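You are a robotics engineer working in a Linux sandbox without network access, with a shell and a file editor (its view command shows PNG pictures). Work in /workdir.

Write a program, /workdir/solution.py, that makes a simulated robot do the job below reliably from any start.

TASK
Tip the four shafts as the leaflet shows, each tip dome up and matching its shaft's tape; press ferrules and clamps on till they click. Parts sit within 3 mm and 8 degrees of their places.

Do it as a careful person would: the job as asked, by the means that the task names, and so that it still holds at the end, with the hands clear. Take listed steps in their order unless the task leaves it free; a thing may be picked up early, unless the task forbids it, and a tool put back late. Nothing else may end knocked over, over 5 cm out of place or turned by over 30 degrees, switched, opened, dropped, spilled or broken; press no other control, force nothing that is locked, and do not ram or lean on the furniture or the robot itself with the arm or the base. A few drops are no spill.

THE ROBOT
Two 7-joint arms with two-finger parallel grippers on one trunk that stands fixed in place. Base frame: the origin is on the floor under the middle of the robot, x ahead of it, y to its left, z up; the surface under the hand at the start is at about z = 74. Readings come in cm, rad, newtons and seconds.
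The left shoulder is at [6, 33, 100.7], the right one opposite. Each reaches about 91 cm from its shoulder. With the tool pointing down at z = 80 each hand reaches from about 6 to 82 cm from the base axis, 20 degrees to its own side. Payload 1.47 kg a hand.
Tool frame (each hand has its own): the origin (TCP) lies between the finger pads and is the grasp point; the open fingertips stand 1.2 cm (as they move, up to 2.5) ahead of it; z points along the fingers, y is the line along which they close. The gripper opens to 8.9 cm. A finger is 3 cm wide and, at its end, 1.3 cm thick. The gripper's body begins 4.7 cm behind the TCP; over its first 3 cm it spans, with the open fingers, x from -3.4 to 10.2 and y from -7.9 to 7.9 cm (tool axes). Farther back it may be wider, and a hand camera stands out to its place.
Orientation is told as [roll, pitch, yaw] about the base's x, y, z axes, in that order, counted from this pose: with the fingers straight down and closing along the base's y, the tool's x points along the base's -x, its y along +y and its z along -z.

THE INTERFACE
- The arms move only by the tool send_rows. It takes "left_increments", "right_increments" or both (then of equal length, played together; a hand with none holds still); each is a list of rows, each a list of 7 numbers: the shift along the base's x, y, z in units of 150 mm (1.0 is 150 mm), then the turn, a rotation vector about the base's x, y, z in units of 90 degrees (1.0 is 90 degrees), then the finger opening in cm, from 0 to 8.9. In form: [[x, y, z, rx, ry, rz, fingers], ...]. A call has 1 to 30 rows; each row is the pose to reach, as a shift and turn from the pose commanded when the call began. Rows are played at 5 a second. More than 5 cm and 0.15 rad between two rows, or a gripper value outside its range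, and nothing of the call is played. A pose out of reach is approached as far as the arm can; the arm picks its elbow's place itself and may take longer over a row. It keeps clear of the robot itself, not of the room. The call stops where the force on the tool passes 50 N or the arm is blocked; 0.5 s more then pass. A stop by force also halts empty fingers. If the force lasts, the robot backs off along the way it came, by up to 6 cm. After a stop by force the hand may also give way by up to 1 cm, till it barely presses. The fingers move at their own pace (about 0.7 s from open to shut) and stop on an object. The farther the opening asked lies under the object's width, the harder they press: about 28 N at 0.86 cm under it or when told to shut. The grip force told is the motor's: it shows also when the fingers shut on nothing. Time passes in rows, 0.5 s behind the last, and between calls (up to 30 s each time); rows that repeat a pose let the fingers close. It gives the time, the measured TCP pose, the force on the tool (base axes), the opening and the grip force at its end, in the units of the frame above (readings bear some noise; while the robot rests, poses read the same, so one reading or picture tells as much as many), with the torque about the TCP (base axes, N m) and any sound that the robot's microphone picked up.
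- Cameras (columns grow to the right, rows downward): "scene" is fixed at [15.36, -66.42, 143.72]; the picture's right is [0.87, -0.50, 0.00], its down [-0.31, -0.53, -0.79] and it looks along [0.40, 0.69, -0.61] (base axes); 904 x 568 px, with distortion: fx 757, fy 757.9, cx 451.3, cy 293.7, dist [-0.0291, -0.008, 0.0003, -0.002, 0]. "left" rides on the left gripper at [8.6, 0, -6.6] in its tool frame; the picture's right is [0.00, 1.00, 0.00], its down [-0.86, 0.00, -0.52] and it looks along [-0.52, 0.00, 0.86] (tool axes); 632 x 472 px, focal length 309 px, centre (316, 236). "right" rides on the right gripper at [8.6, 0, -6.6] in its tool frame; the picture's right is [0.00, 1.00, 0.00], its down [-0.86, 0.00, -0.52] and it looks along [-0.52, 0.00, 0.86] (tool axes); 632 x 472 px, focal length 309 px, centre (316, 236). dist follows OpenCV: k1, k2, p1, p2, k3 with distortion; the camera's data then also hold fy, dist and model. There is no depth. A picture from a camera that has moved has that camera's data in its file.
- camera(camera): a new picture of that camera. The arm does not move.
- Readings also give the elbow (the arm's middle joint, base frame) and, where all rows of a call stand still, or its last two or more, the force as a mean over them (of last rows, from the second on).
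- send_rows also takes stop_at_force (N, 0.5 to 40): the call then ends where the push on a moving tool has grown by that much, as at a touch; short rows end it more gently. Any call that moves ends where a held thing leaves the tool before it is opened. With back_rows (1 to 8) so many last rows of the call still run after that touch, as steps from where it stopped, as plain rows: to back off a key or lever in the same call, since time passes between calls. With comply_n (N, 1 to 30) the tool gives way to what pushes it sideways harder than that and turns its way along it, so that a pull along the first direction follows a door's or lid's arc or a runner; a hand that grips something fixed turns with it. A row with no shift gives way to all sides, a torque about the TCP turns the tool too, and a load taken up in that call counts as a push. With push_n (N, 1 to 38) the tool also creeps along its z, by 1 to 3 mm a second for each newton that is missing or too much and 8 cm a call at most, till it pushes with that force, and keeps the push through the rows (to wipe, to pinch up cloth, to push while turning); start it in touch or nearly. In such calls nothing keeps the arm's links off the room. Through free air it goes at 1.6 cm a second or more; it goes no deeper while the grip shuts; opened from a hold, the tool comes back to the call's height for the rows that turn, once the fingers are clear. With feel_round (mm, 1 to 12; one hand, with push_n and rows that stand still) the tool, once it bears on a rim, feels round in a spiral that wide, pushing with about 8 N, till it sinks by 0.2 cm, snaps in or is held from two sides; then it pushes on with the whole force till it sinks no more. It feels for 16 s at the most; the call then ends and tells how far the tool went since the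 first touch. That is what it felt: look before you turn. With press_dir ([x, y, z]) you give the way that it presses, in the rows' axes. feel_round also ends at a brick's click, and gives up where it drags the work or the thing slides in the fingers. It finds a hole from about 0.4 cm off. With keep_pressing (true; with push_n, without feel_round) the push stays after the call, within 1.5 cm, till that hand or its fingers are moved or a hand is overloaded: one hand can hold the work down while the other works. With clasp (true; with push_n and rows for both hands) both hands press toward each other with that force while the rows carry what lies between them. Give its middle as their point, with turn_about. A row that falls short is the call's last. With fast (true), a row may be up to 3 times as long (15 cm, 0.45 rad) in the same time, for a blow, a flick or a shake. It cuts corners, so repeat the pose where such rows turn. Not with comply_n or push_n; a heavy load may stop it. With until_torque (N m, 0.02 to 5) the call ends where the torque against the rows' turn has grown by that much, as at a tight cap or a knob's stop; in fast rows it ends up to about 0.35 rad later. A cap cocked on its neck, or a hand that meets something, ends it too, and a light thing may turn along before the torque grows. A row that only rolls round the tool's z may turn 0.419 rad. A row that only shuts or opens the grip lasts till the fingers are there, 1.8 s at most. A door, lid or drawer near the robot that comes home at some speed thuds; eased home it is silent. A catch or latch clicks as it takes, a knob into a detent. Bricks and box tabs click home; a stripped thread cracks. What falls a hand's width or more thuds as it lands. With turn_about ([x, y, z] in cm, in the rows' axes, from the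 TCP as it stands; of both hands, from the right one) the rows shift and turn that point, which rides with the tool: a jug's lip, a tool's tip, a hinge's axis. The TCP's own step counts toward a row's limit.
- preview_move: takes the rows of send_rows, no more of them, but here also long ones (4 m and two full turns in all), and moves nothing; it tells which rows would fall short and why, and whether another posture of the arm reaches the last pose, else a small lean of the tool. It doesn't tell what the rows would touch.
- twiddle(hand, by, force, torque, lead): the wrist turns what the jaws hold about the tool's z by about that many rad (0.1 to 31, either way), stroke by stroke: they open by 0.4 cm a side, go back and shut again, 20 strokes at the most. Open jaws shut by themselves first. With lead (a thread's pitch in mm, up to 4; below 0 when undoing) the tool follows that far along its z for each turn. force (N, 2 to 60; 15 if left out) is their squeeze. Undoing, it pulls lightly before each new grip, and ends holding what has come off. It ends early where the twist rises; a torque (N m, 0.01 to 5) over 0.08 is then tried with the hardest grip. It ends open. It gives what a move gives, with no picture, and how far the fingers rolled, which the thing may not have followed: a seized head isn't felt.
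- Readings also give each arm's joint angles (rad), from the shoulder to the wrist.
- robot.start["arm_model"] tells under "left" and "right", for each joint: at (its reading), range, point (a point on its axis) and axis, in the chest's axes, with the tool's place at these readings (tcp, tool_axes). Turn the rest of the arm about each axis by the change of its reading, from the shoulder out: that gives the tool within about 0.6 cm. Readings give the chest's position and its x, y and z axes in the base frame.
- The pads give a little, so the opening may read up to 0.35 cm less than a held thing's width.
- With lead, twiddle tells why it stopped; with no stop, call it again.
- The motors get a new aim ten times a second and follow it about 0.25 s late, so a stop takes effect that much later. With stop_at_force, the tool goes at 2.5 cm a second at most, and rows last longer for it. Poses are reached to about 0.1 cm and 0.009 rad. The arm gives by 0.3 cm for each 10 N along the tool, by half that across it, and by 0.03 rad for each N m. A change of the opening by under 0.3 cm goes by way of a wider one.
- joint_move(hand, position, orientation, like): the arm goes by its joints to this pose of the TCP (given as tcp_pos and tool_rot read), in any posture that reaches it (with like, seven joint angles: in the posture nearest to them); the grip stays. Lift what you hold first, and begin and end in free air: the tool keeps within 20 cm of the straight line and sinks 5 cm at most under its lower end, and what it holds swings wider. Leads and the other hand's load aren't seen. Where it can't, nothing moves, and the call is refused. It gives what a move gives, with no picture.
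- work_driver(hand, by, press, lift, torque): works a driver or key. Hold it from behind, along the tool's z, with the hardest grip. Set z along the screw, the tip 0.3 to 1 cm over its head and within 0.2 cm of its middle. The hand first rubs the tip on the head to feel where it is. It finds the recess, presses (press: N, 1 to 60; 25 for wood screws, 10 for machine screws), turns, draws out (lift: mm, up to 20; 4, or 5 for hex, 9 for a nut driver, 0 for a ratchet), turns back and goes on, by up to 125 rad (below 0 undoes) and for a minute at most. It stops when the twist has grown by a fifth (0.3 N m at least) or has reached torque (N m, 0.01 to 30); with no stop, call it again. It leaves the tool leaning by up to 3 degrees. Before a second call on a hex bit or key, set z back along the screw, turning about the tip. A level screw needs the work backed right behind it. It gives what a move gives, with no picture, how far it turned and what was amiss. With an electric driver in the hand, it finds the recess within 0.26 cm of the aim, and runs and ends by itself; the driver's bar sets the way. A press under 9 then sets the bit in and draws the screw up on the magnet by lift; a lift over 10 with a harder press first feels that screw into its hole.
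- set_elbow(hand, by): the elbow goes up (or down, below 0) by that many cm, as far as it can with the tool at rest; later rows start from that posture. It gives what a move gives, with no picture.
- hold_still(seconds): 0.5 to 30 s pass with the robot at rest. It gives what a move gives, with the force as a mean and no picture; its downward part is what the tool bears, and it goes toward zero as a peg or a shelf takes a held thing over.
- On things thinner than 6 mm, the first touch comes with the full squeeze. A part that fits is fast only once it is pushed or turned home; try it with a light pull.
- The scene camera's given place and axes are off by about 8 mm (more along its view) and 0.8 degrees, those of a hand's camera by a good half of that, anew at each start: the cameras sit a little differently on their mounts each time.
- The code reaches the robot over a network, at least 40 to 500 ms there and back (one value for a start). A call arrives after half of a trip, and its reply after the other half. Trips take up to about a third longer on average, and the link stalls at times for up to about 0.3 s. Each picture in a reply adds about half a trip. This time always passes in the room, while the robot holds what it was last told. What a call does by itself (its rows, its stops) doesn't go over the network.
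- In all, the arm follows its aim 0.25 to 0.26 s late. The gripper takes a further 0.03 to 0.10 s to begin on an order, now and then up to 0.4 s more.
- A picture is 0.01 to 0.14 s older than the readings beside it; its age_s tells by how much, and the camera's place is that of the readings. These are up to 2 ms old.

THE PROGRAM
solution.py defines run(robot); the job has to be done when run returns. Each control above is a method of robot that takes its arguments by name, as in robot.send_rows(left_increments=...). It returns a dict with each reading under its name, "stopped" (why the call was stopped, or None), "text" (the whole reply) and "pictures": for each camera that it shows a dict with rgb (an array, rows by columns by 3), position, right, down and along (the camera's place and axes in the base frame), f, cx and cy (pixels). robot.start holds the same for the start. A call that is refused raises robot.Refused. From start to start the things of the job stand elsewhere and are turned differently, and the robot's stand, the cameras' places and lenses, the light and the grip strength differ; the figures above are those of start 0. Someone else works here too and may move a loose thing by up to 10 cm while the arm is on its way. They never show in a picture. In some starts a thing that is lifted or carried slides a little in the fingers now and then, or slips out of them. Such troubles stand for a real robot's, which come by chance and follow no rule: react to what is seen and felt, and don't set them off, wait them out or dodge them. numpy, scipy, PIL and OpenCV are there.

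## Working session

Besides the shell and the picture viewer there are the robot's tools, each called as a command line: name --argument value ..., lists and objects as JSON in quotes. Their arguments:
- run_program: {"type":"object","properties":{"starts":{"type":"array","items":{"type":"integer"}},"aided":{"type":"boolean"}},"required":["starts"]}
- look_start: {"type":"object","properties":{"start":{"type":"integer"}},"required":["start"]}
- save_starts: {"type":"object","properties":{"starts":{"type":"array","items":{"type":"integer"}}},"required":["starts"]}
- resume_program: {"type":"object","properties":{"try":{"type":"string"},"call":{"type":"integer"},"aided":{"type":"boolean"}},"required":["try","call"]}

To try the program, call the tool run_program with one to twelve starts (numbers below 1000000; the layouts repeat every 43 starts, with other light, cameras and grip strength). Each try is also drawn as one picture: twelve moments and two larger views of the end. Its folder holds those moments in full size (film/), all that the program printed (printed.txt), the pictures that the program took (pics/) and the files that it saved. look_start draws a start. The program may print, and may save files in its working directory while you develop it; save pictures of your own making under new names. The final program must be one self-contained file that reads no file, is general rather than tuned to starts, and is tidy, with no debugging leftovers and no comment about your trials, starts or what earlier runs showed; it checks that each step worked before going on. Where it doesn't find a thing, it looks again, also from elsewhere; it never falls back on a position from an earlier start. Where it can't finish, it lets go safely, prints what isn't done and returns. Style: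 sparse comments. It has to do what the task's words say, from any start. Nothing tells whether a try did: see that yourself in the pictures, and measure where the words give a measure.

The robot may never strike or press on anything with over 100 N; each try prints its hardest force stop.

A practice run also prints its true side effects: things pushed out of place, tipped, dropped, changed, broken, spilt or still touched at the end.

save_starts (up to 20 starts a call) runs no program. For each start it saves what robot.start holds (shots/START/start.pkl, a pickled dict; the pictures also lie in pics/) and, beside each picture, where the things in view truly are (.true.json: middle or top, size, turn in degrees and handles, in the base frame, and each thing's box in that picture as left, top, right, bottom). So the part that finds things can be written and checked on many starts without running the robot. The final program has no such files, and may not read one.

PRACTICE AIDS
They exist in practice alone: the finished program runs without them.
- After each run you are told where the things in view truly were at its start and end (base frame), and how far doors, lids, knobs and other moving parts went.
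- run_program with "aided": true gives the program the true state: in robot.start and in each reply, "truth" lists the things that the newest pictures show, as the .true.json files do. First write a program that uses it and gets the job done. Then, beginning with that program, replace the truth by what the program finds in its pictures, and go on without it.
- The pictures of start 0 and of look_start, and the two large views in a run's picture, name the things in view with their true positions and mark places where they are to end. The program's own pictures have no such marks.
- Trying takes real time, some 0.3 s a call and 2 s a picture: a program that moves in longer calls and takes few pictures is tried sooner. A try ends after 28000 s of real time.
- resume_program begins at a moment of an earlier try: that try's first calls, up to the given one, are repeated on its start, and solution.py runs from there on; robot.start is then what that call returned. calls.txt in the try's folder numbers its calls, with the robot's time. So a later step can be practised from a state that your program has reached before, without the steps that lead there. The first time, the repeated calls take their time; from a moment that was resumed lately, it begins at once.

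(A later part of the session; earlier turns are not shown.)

View /tmp/a.png

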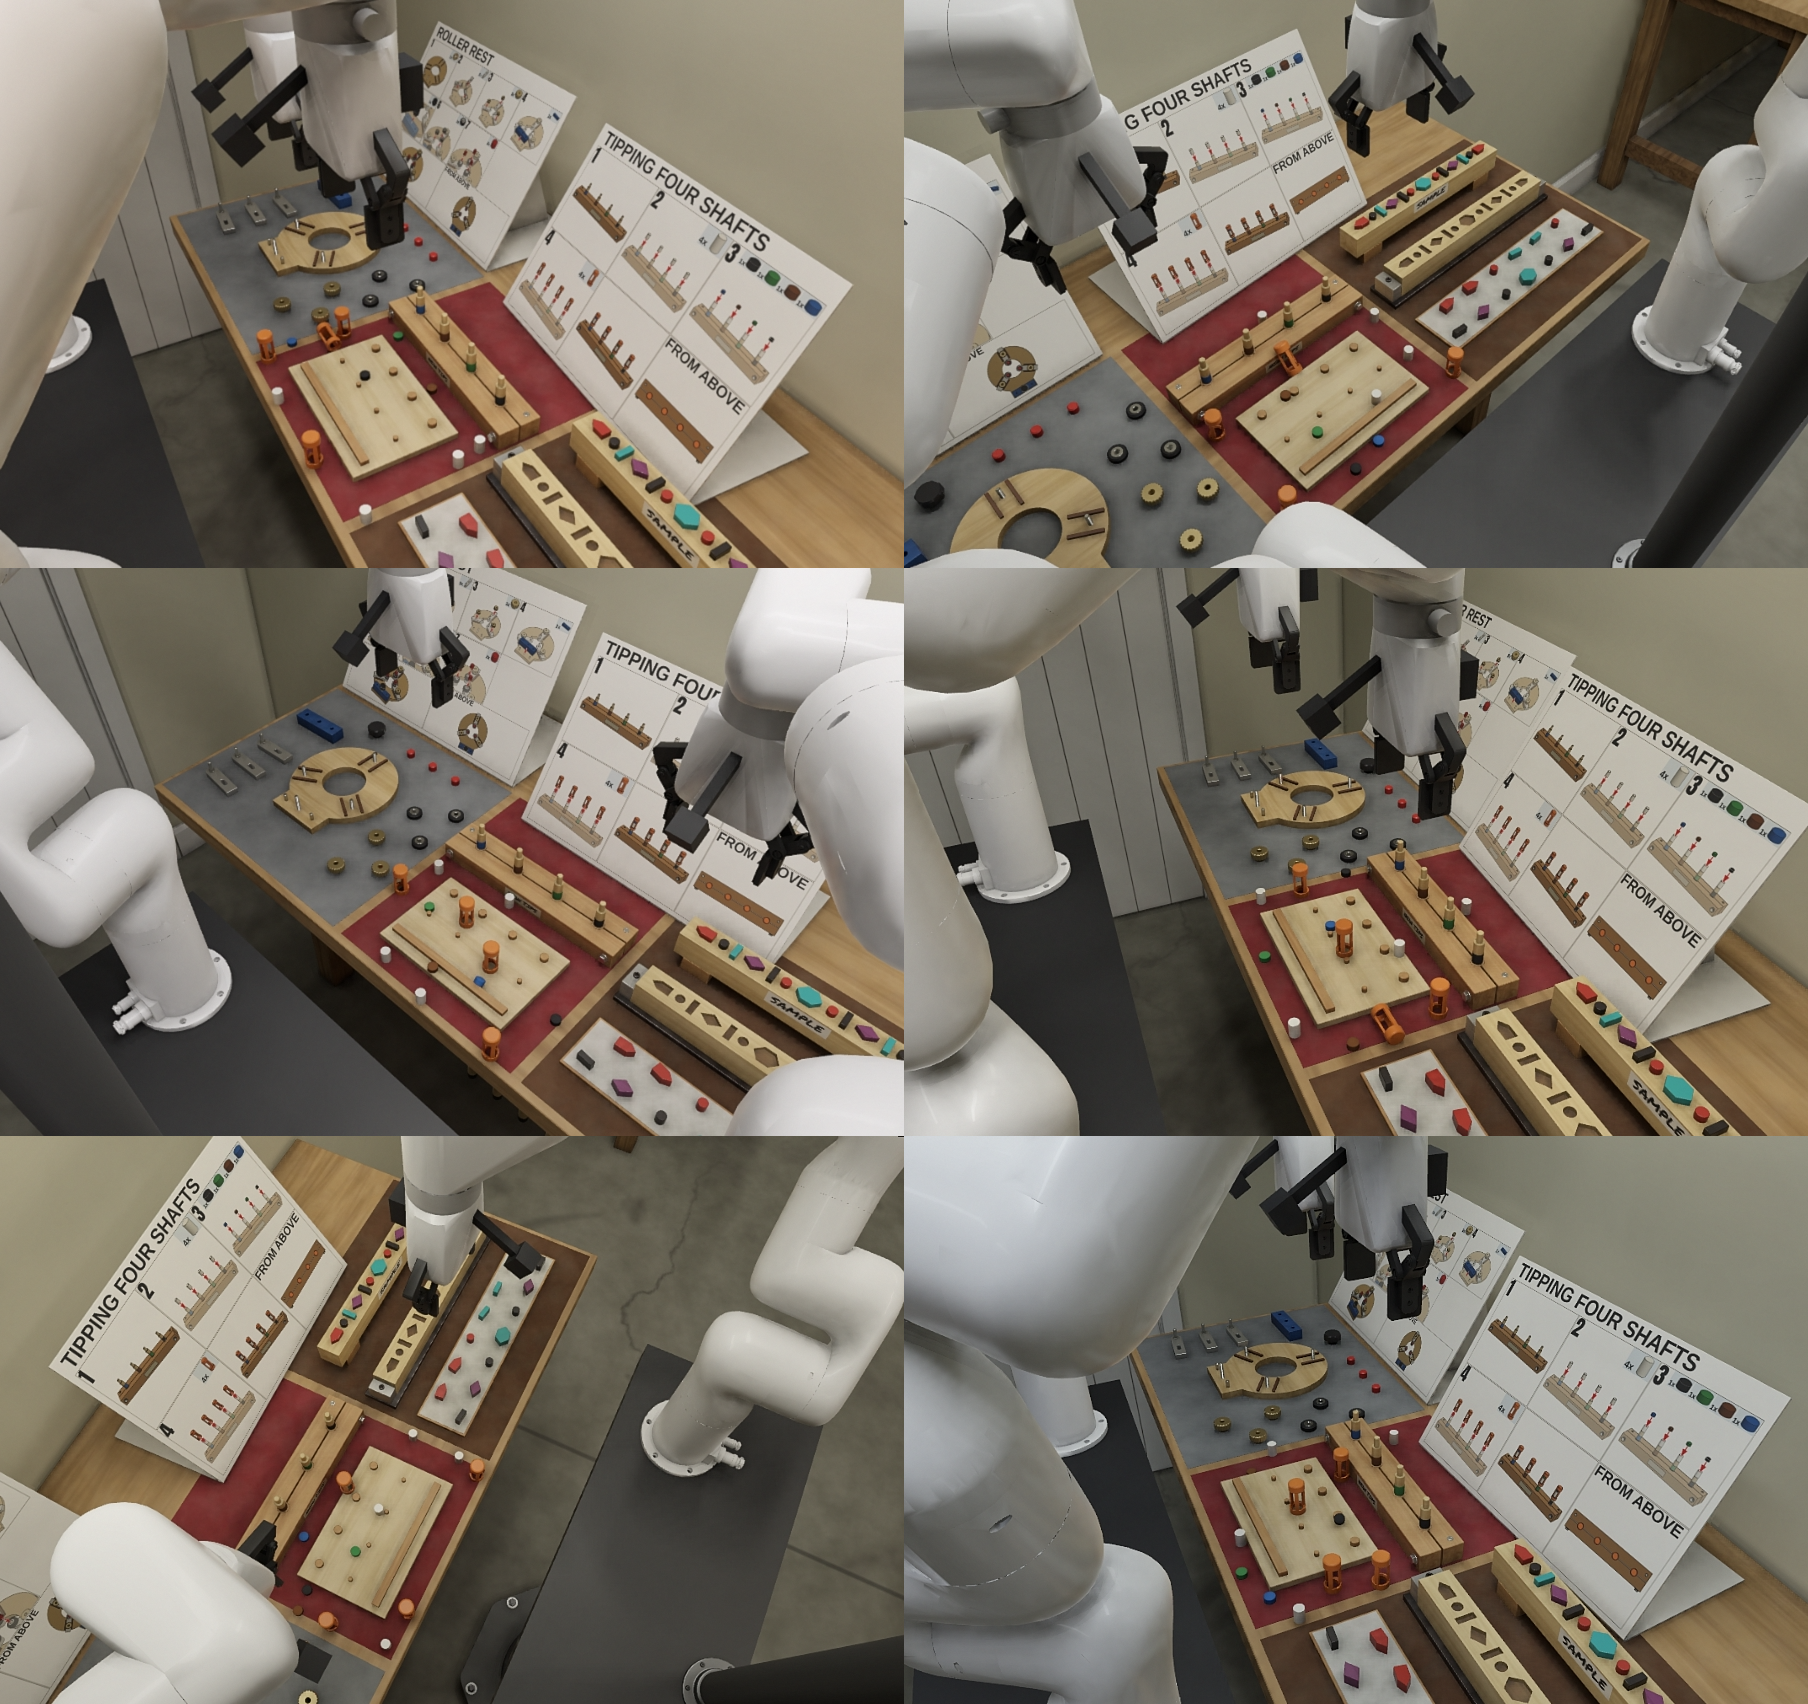

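```bash
mkdir -p /workdir/dev; cd /workdir; cat > dev/lib0.py <<'E'
import numpy as np, time, pickle, json
from scipy.spatial.transform import Rotation as Rot
R0=np.diag([-1.,1,-1])
def toolR(yaw=0,tilt=0):
    # tilt>0: fingers lean toward the camera side's opposite... (camera goes down)
    return Rot.from_euler('z',yaw,degrees=True).as_matrix()@Rot.from_euler('y',-tilt,degrees=True).as_matrix()@R0
class Arm:
    def __init__(s,robot,side):
        s.r=robot; s.side=side; s.last=robot.start; s.w=robot.start[side+'_width']; s.log=[]
    @property
    def p(s): return np.array(s.last[s.side+'_tcp_pos'],float)
    @property
    def R(s): return Rot.from_euler('xyz',s.last[s.side+'_tool_rot']).as_matrix()@R0
    def rows(s,p,R,w,step=4.0,hold=0):
        d=np.array(p)-s.p; rv=Rot.from_matrix(R@s.R.T).as_rotvec()
        n=int(max(1,np.ceil(np.linalg.norm(d)/step),np.ceil(np.linalg.norm(rv)/0.13)))
        rows=[[*(d*k/n/15),*(rv*k/n/(np.pi/2)),w] for k in range(1,n+1)]
        return [[float(v) for v in r] for r in rows+[rows[-1]]*hold]
    def go(s,p=None,R=None,w=None,step=4.0,hold=0,**kw):
        p=s.p if p is None else p; R=s.R if R is None else R
        s.w=min(8.9,s.w if w is None else w)
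        while True:
            rows=s.rows(p,R,s.w,step,hold)
            t=time.time()
            s.last=s.r.send_rows(**{s.side+'_increments':rows[:30]},**kw)
            print('go',np.round(p,2),'->',s.p,'ang',round(np.degrees(Rot.from_matrix(R@s.R.T).magnitude()),2),'F',s.last[s.side+'_force'],'w',s.last[s.side+'_width'],s.last[s.side+'_gripper_force'],s.last['stopped'],'t',s.last['t'],list(s.last.get('pictures',{})),s.last.get('sound',''))
            if len(rows)<=30 or s.last['stopped']: return s.last
    def pic(s,name=None):
        r=s.r.camera(camera=s.side)
        s.log.append((name,r)); pickle.dump(s.log,open(f'log_{s.side}.pkl','wb'))
        return r
E
cat dev/lib0.py > solution.py; cat >> solution.py <<'E'
def run(robot):
    print(robot.start.keys()); print(robot.start.get('arm_model')); print(dir(robot))
    L=Arm(robot,'left'); A=Arm(robot,'right')
    L.go([35,45,105],toolR())
    A.last=L.last
    print(L.last['text'])
    r=A.pic(); print(r.keys()); print(r['text'])
    A.go([38,0,100],toolR()); A.pic()
    A.go([48,0,92],toolR()); A.pic()
    A.go([54,0,85],toolR()); A.pic()
    A.go([50,0,84],toolR(0,20)); A.pic()
    A.go([44,3.8,82],toolR()); A.pic()
    A.go([42.4,3.8,79],toolR()); A.pic()
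    A.go([42.4,3.8,88],toolR())
    A.go([41.4,12,83],toolR(60,0)); A.pic()
    A.go([41.4,12,83],toolR(60,20)); A.pic()
    A.go([40,14,83],toolR(0,25)); A.pic()
    A.go([36,0,90],toolR(0,0),w=1.4); A.pic()
    A.go([36,0,90],toolR(0,0),w=0); A.pic()
    A.go([36,0,90],toolR(0,0),w=2.1); A.pic()
    A.go([36,0,90],toolR(0,0),w=4); A.pic()
    robot.camera(camera='scene')
E
python3 - <<'E'
import pickle,numpy as np
from scipy.spatial.transform import Rotation as Rot
R0=np.diag([-1.,1,-1])
for s in range(12):
    d=pickle.load(open(f'/workdir/shots/{s}/start.pkl','rb'))
    for h in ['left','right']:
        R=Rot.from_euler('xyz',d[h+'_tool_rot']).as_matrix()@R0
        p=d['pictures'][h]
        print(s,h,d[h+'_tcp_pos'],np.round(R.T@(p['position']-d[h+'_tcp_pos']),2),np.round(R.T@p['along'],4),np.round(R.T@p['right'],4),p['f'],p['cx'],p['cy'],p.get('dist'),p['rgb'].shape)
E
```

```text
0 left [41.86, 19.69, 102.06] [ 8.8   0.1  -6.72] [-5.151e-01  4.000e-04  8.571e-01] [ 3.e-04  1.e+00 -2.e-04] 309.0 316.0 236.0 None (472, 632, 3)
0 right [36.73, -13.38, 111.21] [ 8.43 -0.09 -6.52] [-5.161e-01 -5.000e-04  8.565e-01] [-1.3e-03  1.0e+00 -3.0e-04] 309.0 316.0 236.0 None (472, 632, 3)
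1 left [40.89, 29.6, 108.3] [ 8.81 -0.21 -6.6 ] [-5.186e-01  3.000e-04  8.551e-01] [ 4.e-04  1.e+00 -2.e-04] 309.0 316.0 236.0 None (472, 632, 3)
1 right [38.68, -6.3, 106.33] [ 8.57  0.03 -6.59] [-0.5171 -0.0012  0.8559] [-2.5e-03  1.0e+00 -1.0e-04] 309.0 316.0 236.0 None (472, 632, 3)
2 left [45.08, 28.58, 103.64] [ 8.61 -0.13 -6.64] [-5.178e-01  8.000e-04  8.556e-01] [-7.0e-04  1.0e+00 -1.4e-03] 309.0 316.0 236.0 None (472, 632, 3)
2 right [44.24, -13.46, 105.07] [ 8.62 -0.05 -6.49] [-5.17e-01  4.00e-04  8.56e-01] [1.5e-03 1.0e+00 4.0e-04] 309.0 316.0 236.0 None (472, 632, 3)
3 left [41.36, 20.74, 103.54] [ 8.68  0.18 -6.59] [-0.5154  0.      0.857 ] [-5.e-04  1.e+00 -5.e-04] 309.0 316.0 236.0 None (472, 632, 3)
3 right [45.39, -9.17, 101.53] [ 8.57  0.   -6.6 ] [-0.516   0.0015  0.8566] [-9.0e-04  1.0e+00 -2.2e-03] 309.0 316.0 236.0 None (472, 632, 3)
4 left [41.95, 19.58, 107.03] [ 8.43  0.06 -6.53] [-5.175e-01  2.000e-04  8.556e-01] [ 5.e-04  1.e+00 -0.e+00] 309.0 316.0 236.0 None (472, 632, 3)
4 right [42.26, -24.83, 105.08] [ 8.66  0.09 -6.53] [-5.167e-01 -3.000e-04  8.562e-01] [-8.e-04  1.e+00 -1.e-04] 309.0 316.0 236.0 None (472, 632, 3)
5 left [41.76, 19.87, 103.79] [ 8.52 -0.1  -6.48] [-0.5179  0.0013  0.8554] [-2.0e-04  1.0e+00 -1.6e-03] 309.0 316.0 236.0 None (472, 632, 3)
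5 right [37.23, -11.98, 110.17] [ 8.51  0.11 -6.49] [-5.169e-01  5.000e-04  8.561e-01] [ 3.e-04  1.e+00 -5.e-04] 309.0 316.0 236.0 None (472, 632, 3)
6 left [38.55, 25.81, 107.2] [ 8.7   0.15 -6.6 ] [-5.177e-01 -8.000e-04  8.555e-01] [-1.6e-03  1.0e+00 -1.0e-04] 309.0 316.0 236.0 None (472, 632, 3)
6 right [37.8, -10.07, 110.88] [ 8.62  0.08 -6.57] [-0.5166 -0.0024  0.8562] [-0.0021  1.      0.0015] 309.0 316.0 236.0 None (472, 632, 3)
7 left [37.58, 10.76, 110.65] [ 8.7   0.03 -6.66] [-0.5182 -0.001   0.8553] [-1.2e-03  1.0e+00  4.0e-04] 309.0 316.0 236.0 None (472, 632, 3)
7 right [39.39, -24.23, 108.49] [ 8.66 -0.02 -6.56] [-0.5177  0.0013  0.8557] [ 2.0e-04  1.0e+00 -1.3e-03] 309.0 316.0 236.0 None (472, 632, 3)
8 left [47.43, 23.26, 100.62] [ 8.7  -0.08 -6.6 ] [-0.5166 -0.0014  0.8562] [-7.0e-04  1.0e+00  1.1e-03] 309.0 316.0 236.0 None (472, 632, 3)
8 right [40.43, -22.42, 107.27] [ 8.66 -0.08 -6.58] [-5.174e-01  4.000e-04  8.558e-01] [1.8e-03 1.0e+00 6.0e-04] 309.0 316.0 236.0 None (472, 632, 3)
9 left [44.85, 11.5, 104.55] [ 8.41 -0.15 -6.7 ] [-5.155e-01 -1.000e-04  8.568e-01] [-1.6e-03  1.0e+00 -9.0e-04] 309.0 316.0 236.0 None (472, 632, 3)
9 right [40.72, -21.94, 102.82] [ 8.66  0.13 -6.52] [-0.5175 -0.0034  0.8556] [-0.0033  1.      0.0021] 309.0 316.0 236.0 None (472, 632, 3)
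10 left [46.51, 23.17, 102.48] [ 8.92  0.07 -6.52] [-0.5165 -0.0009  0.8563] [-2.4e-03  1.0e+00 -3.0e-04] 309.0 316.0 236.0 None (472, 632, 3)
10 right [43.66, -15.35, 101.52] [ 8.77 -0.05 -6.57] [-5.174e-01  1.000e-04  8.558e-01] [0.0026 1.     0.0014] 309.0 316.0 236.0 None (472, 632, 3)
11 left [37.49, 11.27, 111.33] [ 8.42  0.02 -6.6 ] [-5.191e-01 -3.000e-04  8.547e-01] [-1.1e-03  1.0e+00 -2.0e-04] 309.0 316.0 236.0 None (472, 632, 3)
11 right [43.2, -16.22, 102.57] [ 8.65 -0.08 -6.41] [-5.177e-01  2.000e-04  8.556e-01] [-9.e-04  1.e+00 -9.e-04] 309.0 316.0 236.0 None (472, 632, 3)
```

run_program --starts '[0]' --aided true

```text
start 0: the program ran to its end; ended at 31 s after 30 calls; force stops 0; side effects: none; picture: runs/003_start0/film.png
truly, at the start (base frame, cm): blue cue tip middle [36.7, 16.2, 74.4], turned -145.0 degrees; brown cue tip middle [49.3, -1.9, 74.4], turned 165.0 degrees; green cue tip middle [50.3, 9.9, 74.4], turned 29.0 degrees; black cue tip middle [42.4, 3.8, 75.4], turned -177.0 degrees; white ferrule middle [49.4, -13.7, 74.9], turned 42.0 degrees; orange tip clamp middle [43.9, 14.3, 76.3], turned 125.0 degrees; white ferrule middle [33.3, -16.2, 74.9], turned -29.0 degrees; orange tip clamp middle [32.8, 14.7, 76.3], turned -79.0 degrees; white ferrule middle [31.2, 6.2, 74.9], turned -58.0 degrees; orange tip clamp middle [31.4, -5.7, 76.3], turned 61.0 degrees; white ferrule middle [46.0, -14.5, 74.9], turned -37.0 degrees; orange tip clamp middle [41.4, 14.0, 75.1], turned -1.0 degrees; brass thumb nut middle [42.3, 19.3, 74.7], turned -90.0 degrees; brass thumb nut middle [38.3, 24.5, 74.7], turned -90.0 degrees; brass thumb nut middle [46.3, 24.5, 74.7], turned -90.0 degrees; black rubber wheel middle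 [50.3, 19.3, 74.5], turned -90.0 degrees
truly, at the end (base frame, cm): blue cue tip middle [36.7, 16.2, 74.4], turned -145.0 degrees; brown cue tip middle [49.3, -1.9, 74.4], turned 165.0 degrees; green cue tip middle [50.3, 9.9, 74.4], turned 29.0 degrees; black cue tip middle [42.4, 3.8, 75.4], turned -177.0 degrees; white ferrule middle [49.4, -13.7, 74.9], turned 42.0 degrees; orange tip clamp middle [43.9, 14.3, 76.3], turned 125.0 degrees; white ferrule middle [33.3, -16.2, 74.9], turned -29.0 degrees; orange tip clamp middle [32.8, 14.7, 76.3], turned -79.0 degrees; white ferrule middle [31.2, 6.2, 74.9], turned -58.0 degrees; orange tip clamp middle [31.4, -5.7, 76.3], turned 61.0 degrees; white ferrule middle [46.0, -14.5, 74.9], turned -37.0 degrees; orange tip clamp middle [41.4, 14.0, 75.1], turned -1.0 degrees; tip parts board middle [41.2, 0.0, 74.8], turned -90.0 degrees; brass thumb nut middle [42.3, 19.3, 74.7], turned -90.0 degrees; black bar inlay middle [37.8, -20.9, 75.3], turned -6.0 degrees; red arrow inlay middle [42.3, -23.5, 75.3], turned -86.0 degrees
 '__module__', '__ne__', '__new__', '__reduce__', '__reduce_ex__', '__repr__', '__setattr__', '__sizeof__', '__static_attributes__', '__str__', '__subclasshook__', '__weakref__', '_answer', '_n', 'start']
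go [ 35  45 105] -> [ 35.07  45.3  105.12] ang 0.33 F [0.0, 1.2, -0.8] w 8.89 0.1 None t 2.1 [] 
t: 2.1
left_tcp_pos: [35.07, 45.3, 105.12]
left_tool_rot: [-0.005, -0.002, -0.002]
left_force: [0.0, 1.2, -0.8]
left_wrist_torque: [-0.03, -0.04, -0.03]
left_width: 8.89
left_gripper_force: 0.1
left_joint angles: [0.738, -0.892, -0.747, 2.274, -0.553, 1.597, -2.951]
left_elbow: [-6.77, 49.31, 122.15]
right_tcp_pos: [36.75, -13.39, 111.22]
right_tool_rot: [0.001, 0.0, -0.001]
right_force: [0.0, 0.1, 0.0]
right_wrist_torque: [0.02, 0.03, -0.01]
right_width: 8.89
right_gripper_force: 0.1
right_joint angles: [1.005, -0.398, -0.339, 1.99, -0.129, 1.529, -2.443]
right_elbow: [3.74, -39.63, 129.61]
left joints allow a turn about the tool's z of: [0.873, -6.283]
chest position: [-0.06, -0.0, 100.71]
chest axes: [[1.0, 0.0, 0.0], [0.0, 1.0, 0.0001], [0.0, -0.0001, 1.0]]
dict_keys(['stopped', 'text', 'taken', 'truth', 'pictures'])
taken
go [ 38   0 100] -> [37.93  0.21 99.93] ang 0.08 F [0.0, 0.7, 0.1] w 8.89 0.1 None t 4.0 [] 
go [48  0 92] -> [ 4.791e+01 -9.000e-02  9.193e+01] ang 0.08 F [-0.3, 0.0, -0.6] w 8.89 0.1 None t 6.5 [] 
go [54  0 85] -> [54.02 -0.13 85.07] ang 0.14 F [0.1, 0.7, -0.5] w 8.89 0.1 None t 8.2 [] 
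go [50  0 84] -> [50.15 -0.28 84.02] ang 0.41 F [0.5, 0.7, -0.1] w 8.89 0.1 None t 9.7 [] 
go [44.   3.8 82. ] -> [44.    3.94 82.36] ang 0.37 F [0.5, 0.0, 0.1] w 8.89 0.0 None t 11.3 [] 
go [42.4  3.8 79. ] -> [42.15  3.93 78.71] ang 0.14 F [-0.6, -0.1, -0.8] w 8.89 0.0 None t 13.2 [] 
go [42.4  3.8 88. ] -> [42.88  3.9  87.99] ang 0.14 F [0.9, 0.0, 0.3] w 8.89 0.2 None t 14.9 [] 
go [41.4 12.  83. ] -> [41.19 11.92 82.93] ang 0.35 F [-0.7, 1.2, 0.8] w 8.89 0.1 None t 17.4 [] 
go [41.4 12.  83. ] -> [41.44 12.05 83.06] ang 0.38 F [0.1, -0.6, -0.5] w 8.89 0.1 None t 19.8 [] 
go [40 14 83] -> [39.89 13.88 82.83] ang 0.18 F [0.7, 0.0, -0.1] w 8.89 0.1 None t 23.4 [] 
go [36  0 90] -> [35.92 -0.11 90.21] ang 0.46 F [0.0, 0.4, -0.8] w 1.36 0.0 None t 25.4 [] 
go [36  0 90] -> [ 3.618e+01 -2.000e-02  8.988e+01] ang 0.69 F [-0.4, -0.8, 0.3] w 0.0 22.8 None t 27.1 [] 
go [36  0 90] -> [3.596e+01 4.000e-02 9.004e+01] ang 0.25 F [0.3, 0.5, 0.3] w 2.08 0.0 None t 28.7 [] 
go [36  0 90] -> [36.06  0.09 89.97] ang 0.31 F [0.1, 0.9, 1.4] w 3.99 0.0 None t 30.4 []
```

```bash
cd /workdir/runs/003_start0; ls . pics film; head -c 3500 printed.txt; cat calls.txt | cut -c1-200 | head -12
```

```text
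.:
calls.txt
film
film.png
log_right.pkl
pics
printed.txt
solution.py

film:
00_0s.png
01_7s.png
02_7s.png
03_13s.png
04_20s.png
05_20s.png
06_26s.png
07_26s.png
08_31s.png
09_31s.png
10_31s.png
11_31s.png

pics:
000_left.json
000_left.png
000_right.json
000_right.png
000_scene.json
000_scene.png
002_right.json
002_right.png
004_right.json
004_right.png
007_right.json
007_right.png
009_right.json
009_right.png
011_right.json
011_right.png
013_right.json
013_right.png
016_right.json
016_right.png
019_right.json
019_right.png
022_right.json
022_right.png
024_right.json
024_right.png
027_right.json
027_right.png
029_right.json
029_right.png
031_right.json
031_right.png
033_right.json
033_right.png
035_scene.json
035_scene.png
dict_keys(['stopped', 'text', 't', 'left_tcp_pos', 'left_tool_rot', 'left_force', 'left_wrist_torque', 'left_width', 'left_gripper_force', 'left_joint angles', 'left_elbow', 'right_tcp_pos', 'right_tool_rot', 'right_force', 'right_wrist_torque', 'right_width', 'right_gripper_force', 'right_joint angles', 'right_elbow', 'chest position', 'chest axes', 'truth', 'pictures', 'arm_model'])
{'left': {'at': [0.66881, -0.33772, -0.27419, 2.21186, -0.09442, 1.25699, -2.70352], 'range': [[-3.05433, 3.05433], [-2.02458, 2.05949], [-3.05433, 3.05433], [-0.05236, 3.15905], [-3.05433, 3.05433], [-1.65806, 3.10669], [-3.05433, 3.05433]], 'point': [[6.0, 33.0, 0.0], [6.0, 33.0, 0.0], [-1.62, 39.02, 27.64], [3.01, 37.18, 29.32], [34.97, 22.99, 26.09], [34.97, 22.99, 26.09], [41.85, 19.77, 16.39]], 'axis': [[0.0, 0.0, -1.0], [0.62, 0.7846, 0.0], [0.26, -0.2054, -0.9435], [0.3964, 0.9137, -0.0897], [-0.8612, 0.404, 0.3086], [0.4247, 0.9053, 0.0], [0.0, 0.0, 1.0]], 'slides': [False, False, False, False, False, False, False], 'tcp': [41.85, 19.77, 1.41], 'tool_axes': [[-1.0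, 0.0005, 0.0], [0.0005, 1.0, 0.0], [0.0, 0.0, -1.0]]}, 'right': {'at': [1.00548, -0.39724, -0.33877, 1.9895, -0.12915, 1.52908, -2.44451], 'range': [[-3.05433, 3.05433], [-2.02458, 2.05949], [-3.05433, 3.05433], [-0.05236, 3.15905], [-3.05433, 3.05433], [-1.65806, 3.10669], [-3.05433, 3.05433]], 'point': [[6.0, -33.0, 0.0], [6.0, -33.0, 0.0], [-0.07, -42.57, 27.02], [3.85, -39.65, 28.93], [30.98, -18.25, 35.19], [30.98, -18.25, 35.19], [36.81, -13.37, 25.49]], 'axis': [[0.0, 0.0, 1.0], [-0.8444, 0.5358, 0.0], [-0.2073, -0.3267, 0.9221], [-0.6323, 0.764, 0.1286], [0.7663, 0.6411, -0.0416], [-0.6417, 0.767, -0.0001], [0.0001, 0.0, -1.0]], 'slides': [False, False, False, False, False, False, False], 'tcp': [36.81, -13.38, 10.51], 'tool_axes': [[-1.0, 0.0005, -0.0001], [0.0005, 1.0, 0.0], [0.0001, 0.0, -1.0]]}}
['Refused', '__class__', '__delattr__', '__dict__', '__dir__', '__doc__', '__eq__', '__firstlineno__', '__format__', '__ge__', '__getattr__', '__getattribute__', '__getstate__', '__gt__', '__hash__', '__init__', '__init_subclass__', '__le__', '__lt__', '__module__', '__ne__', '__new__', '__reduce__', '__reduce_ex__', '__repr__', '__setattr__', '__sizeof__', '__static_attributes__', '__str__', '__subclasshook__', '__weakref__', '_answer', '_n', 'start']
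go [ 35  45 105] -> [ 35.07  45.3  105.12] ang 0.33 F [0.0, 1.2, -0.8] w 8.89 0.1 None t 2.1 [] 
t: 2.1
left_tcp_pos: [35.07, 45.3, 105.12]
left_tool_rot: [-0.005, -0.002, -0.002]
left_force: [0.0, 1.2, -0.8]
left_wrist_torque: [-0.03, -0.04, -0.03]
left_width: 8.89
left_gripper_force: 0.1
left_joint angles: [0.738, -0.892, -0.747, 2.274, -0.553, 1.597, -2.951]
left_elbow: [-6.77, 49.31, 122.15]
right_tcp_pos: [36.75, -13.39, 111.22]
right_tool_rot: [0.001, 0.0, -0.001]
right_force: [0.0, 0.1, 0.0]
right_wrist_torque: [0.02, 0.03, -0.01]
right_width: 8.89
right_gripper_force: 0.1
right_joint angles: [1.005, -0.398, -0.339, 1.99, -0.129, 1.529, -2.443]
right_elbow: [3.74, -39.63, 129.61]
left joints allow a turn about the tool's z of: [0.873, -6.283]
chest position: [-0.06, -0.0, 100.71]
chest axes: [[1.0, 0.0, 0.0], [0.0, 1.0, 0.0001], [0.0, -0.0001, 1.0]]
dict_keys(['stopped', 'text', 'taken', 'truth', 'pictures'])
taken
go [ 38   0 100] -> [37.93  0.21 99.93] ang 0.08 F [0.0, 0.7, 0.1] w 8.89 0.1 None t 4.0 [] 
go [48  0 92] -> [ 4.791e+01 -9.000e-02  9.193e+01] ang 0.08 F [-0.3, 0.0, -0.6] w 8.89 0.1 None t 6.5 [] 
go [54  0 85] -> [1 2.1 s send_rows
2 2.2 s camera
3 4.0 s send_rows
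4 4.2 s camera
5 6.5 s send_rows
6 6.7 s camera
7 8.2 s send_rows
8 8.4 s camera
9 9.7 s send_rows
10 9.9 s camera
11 11.3 s send_rows
12 11.5 s camera
```

View /workdir/runs/003_start0/film.png

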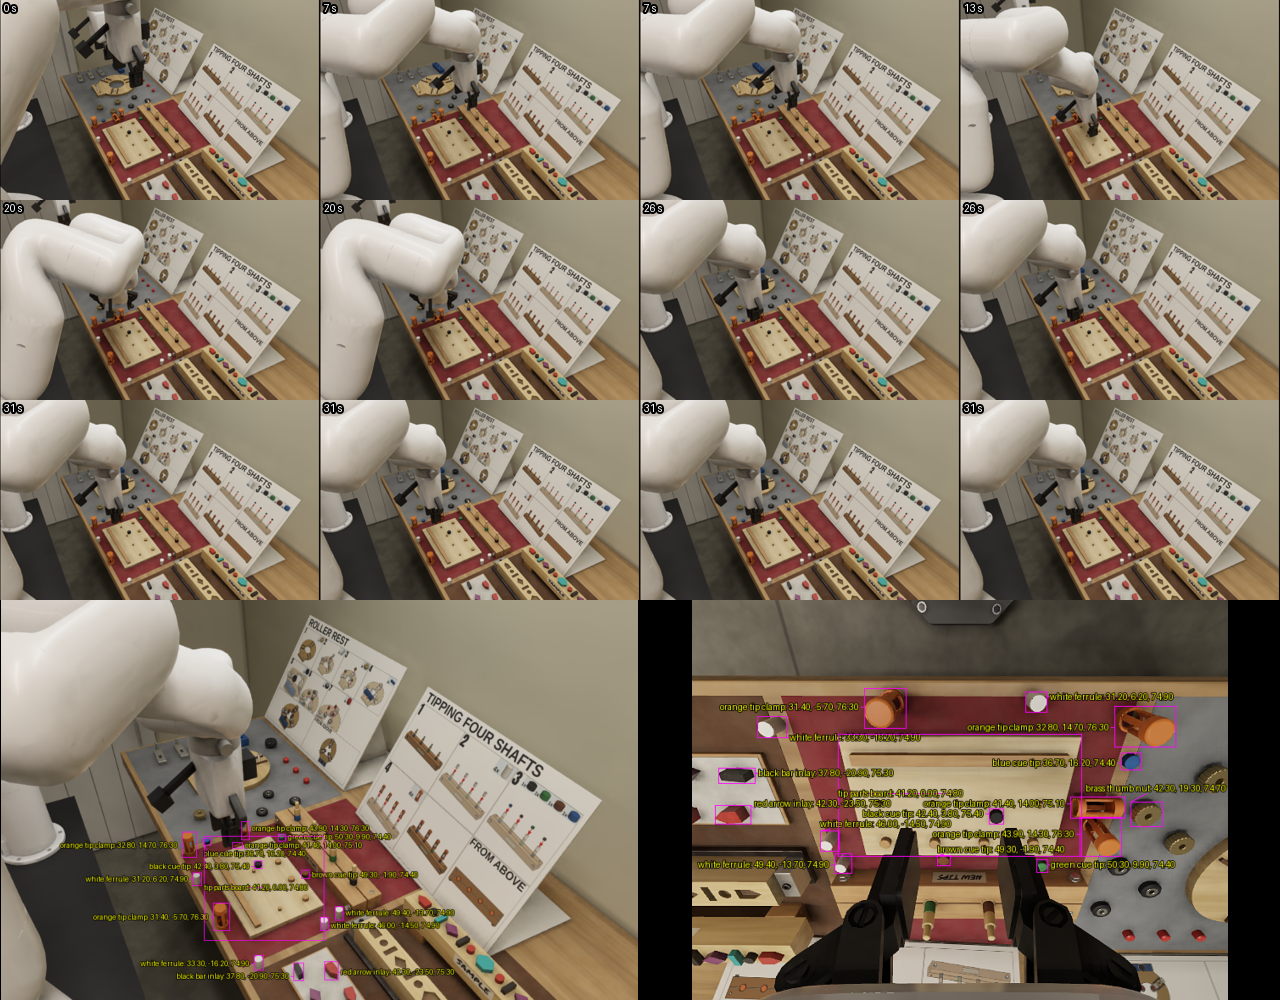

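```bash
cd /workdir; cat > dev/mont.py <<'E'
import sys
from PIL import Image, ImageDraw
def mont(files,out,cols=3,scale=1,crop=None):
    ims=[Image.open(f).convert('RGB') for f in files]
    if crop: ims=[i.crop(crop) for i in ims]
    ims=[i.resize((int(i.width*scale),int(i.height*scale)),Image.LANCZOS) for i in ims]
    w=max(i.width for i in ims);h=max(i.height for i in ims)
    W=Image.new('RGB',(w*cols,h*((len(ims)+cols-1)//cols)))
    for k,i in enumerate(ims):
        ImageDraw.Draw(i).text((2,2),files[k].split('/')[-1],fill=(255,255,0))
        W.paste(i,((k%cols)*w,(k//cols)*h))
    W.save(out)
if __name__=='__main__':
    cols=int(sys.argv[1]);scale=float(sys.argv[2]);crop=None if sys.argv[3]=='-' else tuple(map(int,sys.argv[3].split(',')))
    mont(sys.argv[4:],'/tmp/a.png',cols,scale,crop)
E
cd runs/003_start0/pics; python3 ../../../dev/mont.py 3 1 - 004_right.png 007_right.png 009_right.png 011_right.png 013_right.png 016_right.png 022_right.png 024_right.png 027_right.png 029_right.png 031_right.png 033_right.png
```

```text
(no output)
```

View /tmp/a.png

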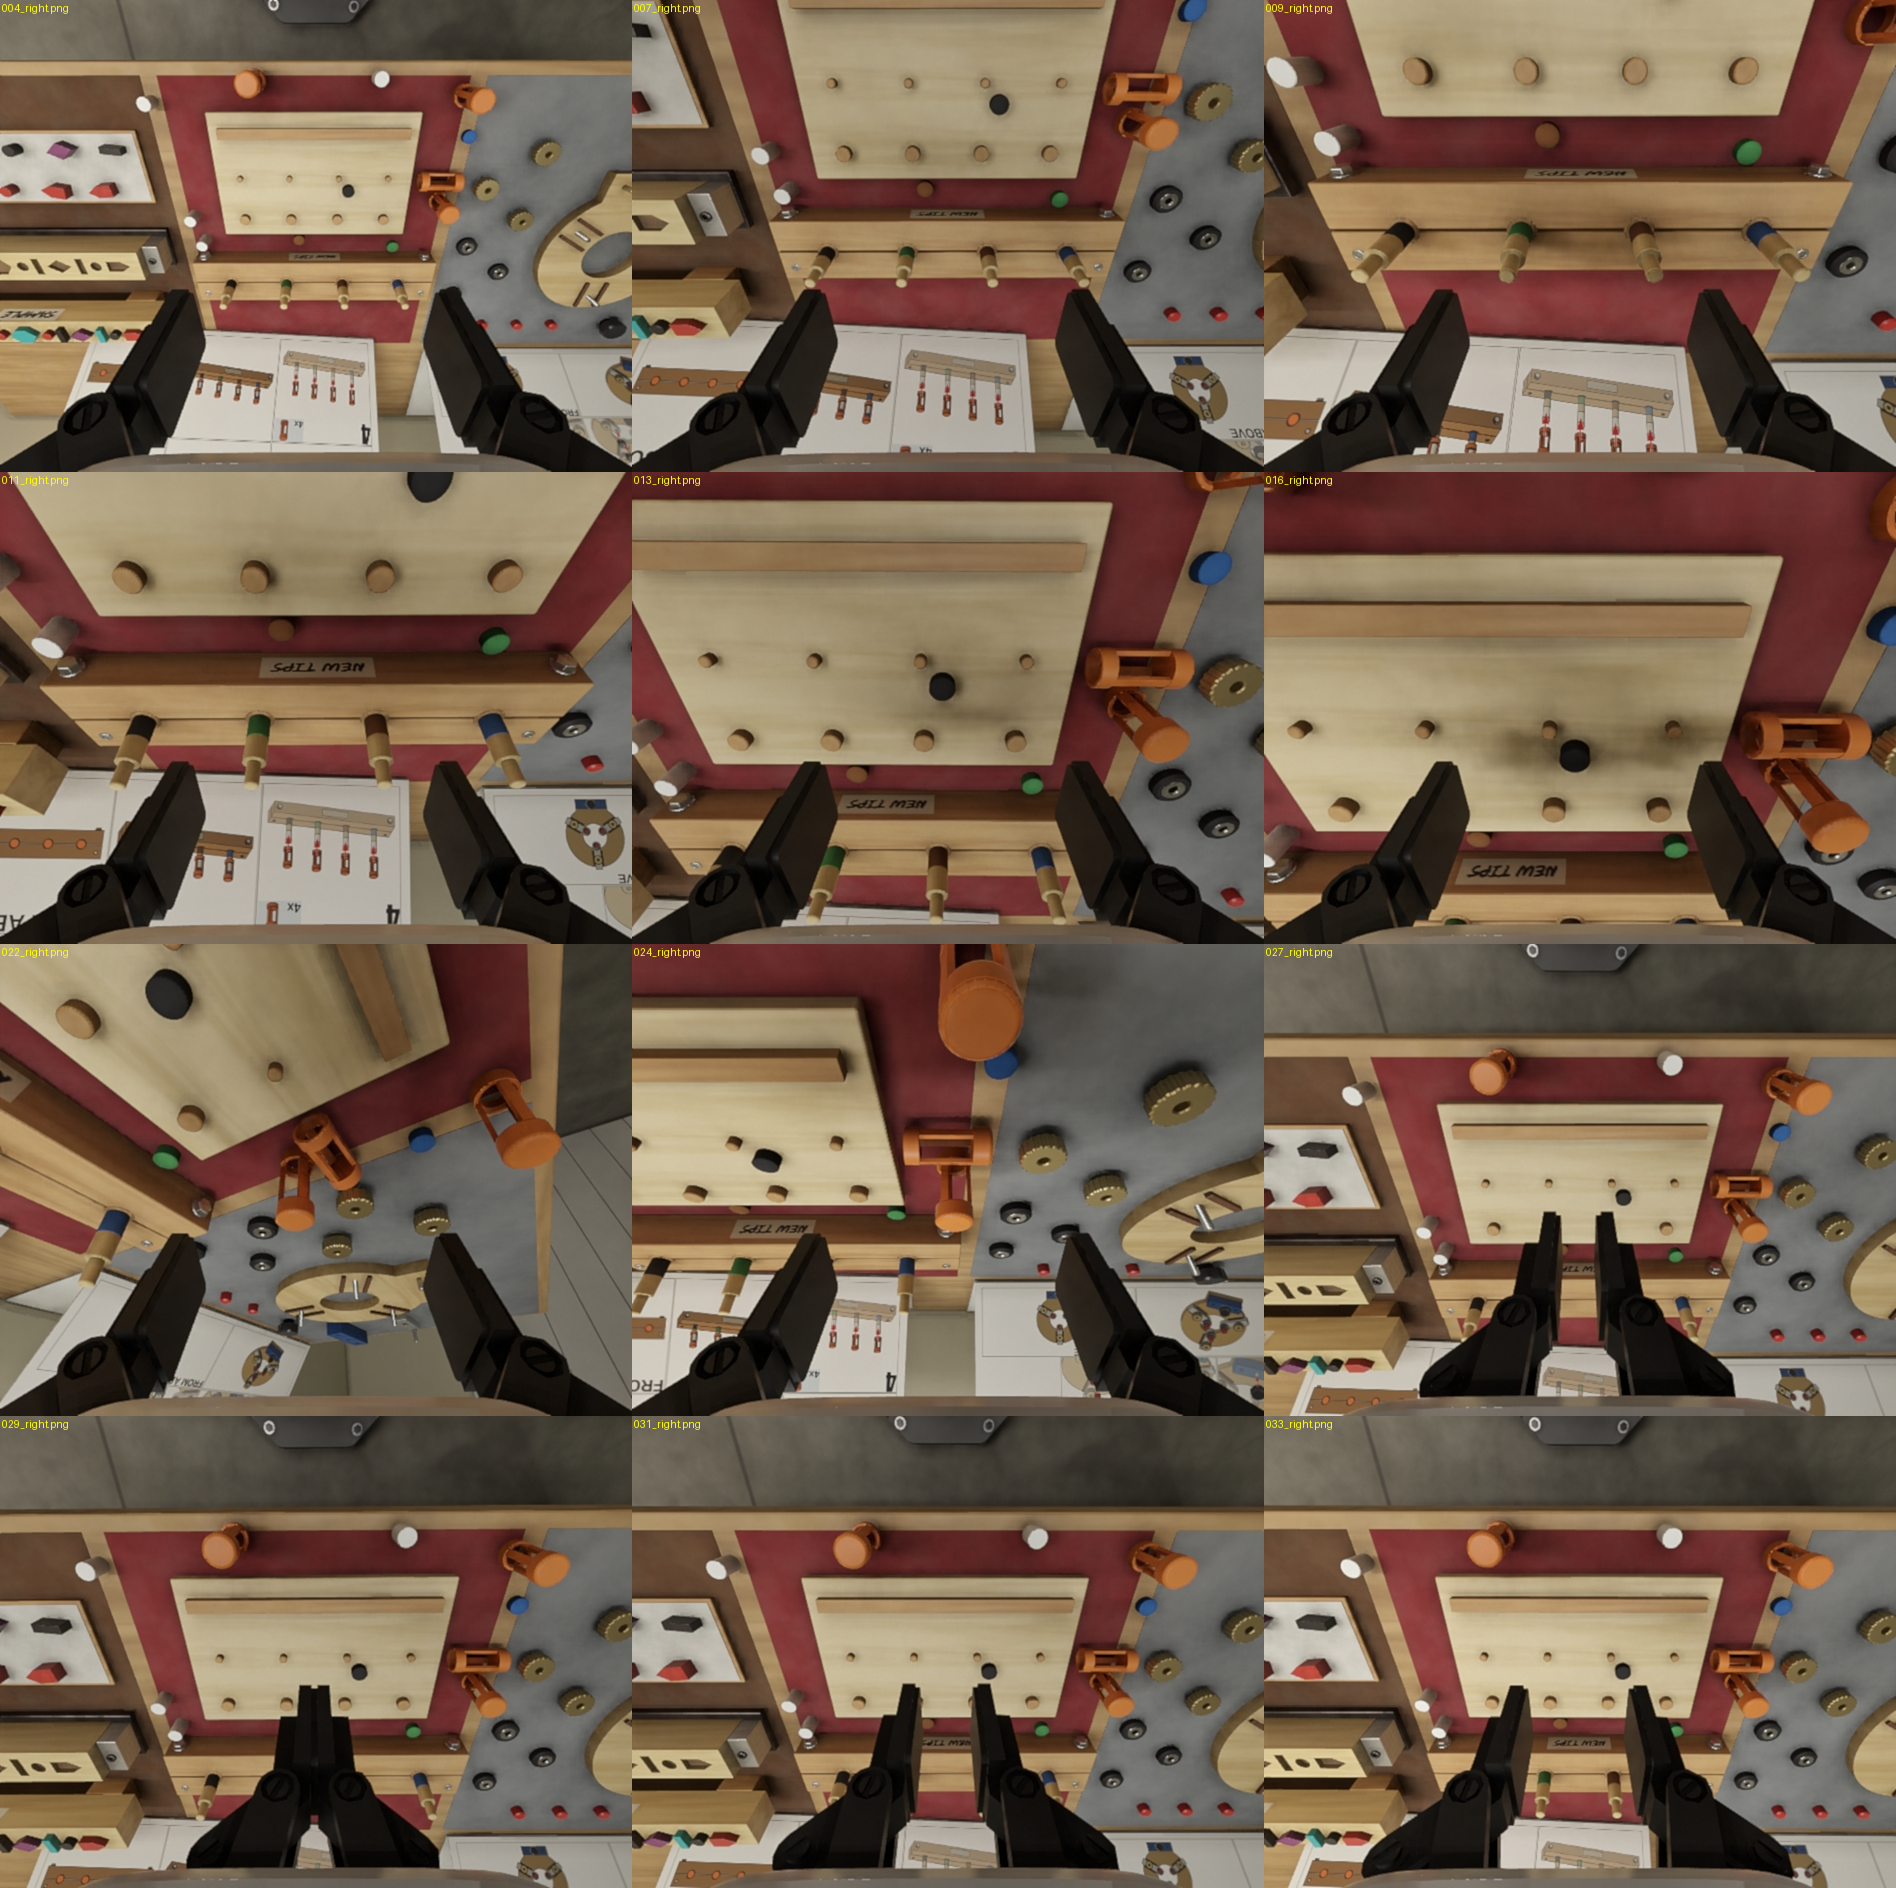

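```bash
cd /workdir; cat > dev/crops.py <<'E'
from PIL import Image, ImageDraw
def crops(items,out='/tmp/a.png',cols=4,size=440):
    W=Image.new('RGB',(size*cols,size*((len(items)+cols-1)//cols)))
    for k,(f,x,y,r,*t) in enumerate(items):
        im=Image.open(f).convert('RGB') if isinstance(f,str) else Image.fromarray(f)
        x=int(x);y=int(y);r=int(r)
        c=im.crop((x-r,y-r,x+r,y+r)).resize((size,size),Image.BICUBIC)
        ImageDraw.Draw(c).text((2,2),(t[0] if t else f"{f.split('/')[-1] if isinstance(f,str) else ''} {x} {y} {r}"),fill=(255,255,0))
        W.paste(c,((k%cols)*size,(k//cols)*size))
    W.save(out)
E
cd runs/003_start0/pics; PYTHONPATH=/workdir/dev python3 -c "
from crops import *
crops([('016_right.png',310,284,30),('016_right.png',543,265,75),('016_right.png',555,335,70),('022_right.png',168,50,35),('024_right.png',135,216,25),('024_right.png',315,205,55),('011_right.png',255,280,50),('011_right.png',495,168,25),('022_right.png',105,300,50),('011_right.png',55,160,35),('013_right.png',580,95,30),('013_right.png',305,410,50)])
"; python3 - <<'E'
import pickle,numpy as np
L=pickle.load(open('../log_right.pkl','rb'))
for n,r in L:
    p=r['pictures']['right']; print(p['position'],p['along'],p['age_s'])
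print(L[3][1]['truth'])
E
```

```text
[ 28.3  -13.44 117.74] [ 0.5162  0.0012 -0.8564] 0.057
[ 29.42   0.14 106.43] [ 5.156e-01 -4.000e-04 -8.569e-01] 0.042
[ 3.940e+01 -9.000e-02  9.849e+01] [ 5.174e-01 -1.000e-04 -8.558e-01] 0.034
[45.49 -0.17 91.59] [ 5.152e-01 -8.000e-04 -8.570e-01] 0.039
[39.9  -0.23 87.21] [ 0.7799  0.     -0.6258] 0.046
[35.35  4.04 89.  ] [ 5.144e-01 -2.000e-04 -8.576e-01] 0.028
[33.79  3.91 85.34] [ 0.5177  0.0031 -0.8555] 0.042
[37.01  4.49 89.58] [ 0.2604  0.4425 -0.8582] 0.029
[36.26  2.97 86.32] [ 0.3826  0.6774 -0.6283] 0.027
[29.28 13.95 85.04] [ 0.8311 -0.0021 -0.556 ] 0.034
[27.3  -0.25 96.62] [ 0.5214  0.0027 -0.8533] 0.028
[2.765e+01 8.000e-02 9.645e+01] [ 0.5107 -0.0051 -0.8597] 0.043
[27.27  0.11 96.62] [ 0.5193  0.0027 -0.8546] 0.051
[ 2.743e+01 -2.000e-02  9.652e+01] [ 0.5153 -0.0036 -0.857 ] 0.056
[{'name': 'blue cue tip', 'centre': [36.7, 16.2, 74.4], 'size': [1.4, 1.4, 0.8], 'yaw': -145.0, 'tilt': 0, 'foot_top_z': [74.0, 74.8]}, {'name': 'brown cue tip', 'centre': [49.3, -1.9, 74.4], 'size': [1.4, 1.4, 0.8], 'yaw': 165.0, 'tilt': 0, 'foot_top_z': [74.0, 74.8]}, {'name': 'green cue tip', 'centre': [50.3, 9.9, 74.4], 'size': [1.4, 1.4, 0.8], 'yaw': 29.0, 'tilt': 0, 'foot_top_z': [74.0, 74.8]}, {'name': 'black cue tip', 'centre': [42.4, 3.8, 75.4], 'size': [1.4, 1.4, 0.8], 'yaw': -177.0, 'tilt': 0, 'foot_top_z': [75.0, 75.8]}, {'name': 'white ferrule', 'centre': [49.4, -13.7, 74.9], 'size': [1.3, 1.3, 1.9], 'yaw': 42.0, 'tilt': 0, 'foot_top_z': [74.0, 75.9]}, {'name': 'orange tip clamp', 'centre': [43.9, 14.3, 76.3], 'size': [2.1, 2.1, 4.6], 'yaw': 125.0, 'tilt': 0, 'foot_top_z': [74.0, 78.6]}, {'name': 'white ferrule', 'centre': [33.3, -16.2, 74.9], 'size': [1.3, 1.3, 1.9], 'yaw': -29.0, 'tilt': 0, 'foot_top_z': [74.0, 75.9]}, {'name':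 'orange tip clamp', 'centre': [32.8, 14.7, 76.3], 'size': [2.1, 2.1, 4.6], 'yaw': -79.0, 'tilt': 0, 'foot_top_z': [74.0, 78.6]}, {'name': 'white ferrule', 'centre': [31.2, 6.2, 74.9], 'size': [1.3, 1.3, 1.9], 'yaw': -58.0, 'tilt': 0, 'foot_top_z': [74.0, 75.9]}, {'name': 'orange tip clamp', 'centre': [31.4, -5.7, 76.3], 'size': [2.1, 2.1, 4.6], 'yaw': 61.0, 'tilt': 0, 'foot_top_z': [74.0, 78.6]}, {'name': 'white ferrule', 'centre': [46.0, -14.5, 74.9], 'size': [1.3, 1.3, 1.9], 'yaw': -37.0, 'tilt': 0, 'foot_top_z': [74.0, 75.9]}, {'name': 'orange tip clamp', 'centre': [41.4, 14.0, 75.1], 'size': [2.1, 2.1, 4.6], 'yaw': -1.0, 'tilt': 90, 'foot_top_z': [73.6, 76.5]}, {'name': 'tip parts board', 'centre': [41.2, 0.0, 74.8], 'size': [21.6, 14.0, 1.7], 'yaw': -90.0, 'tilt': 0, 'foot_top_z': [74.0, 75.7]}, {'name': 'black rubber wheel', 'centre': [50.3, 19.3, 74.5], 'size': [2.5, 2.5, 1.0], 'yaw': -90.0, 'tilt': 0, 'foot_top_z': [74.0, 75.0]}, {'name': 'black rubber wheel', 'centre': [58.3, 19.3, 74.5], 'size': [2.5, 2.5, 1.0], 'yaw': -90.0, 'tilt': 0, 'foot_top_z': [74.0, 75.0]}, {'name': 'tipping leaflet', 'centre': [75.5, -12.6, 87.3], 'size': [42.0, 19.3, 26.5], 'yaw': -94.0, 'tilt': 0, 'foot_top_z': [74.0, 100.5]}]
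```

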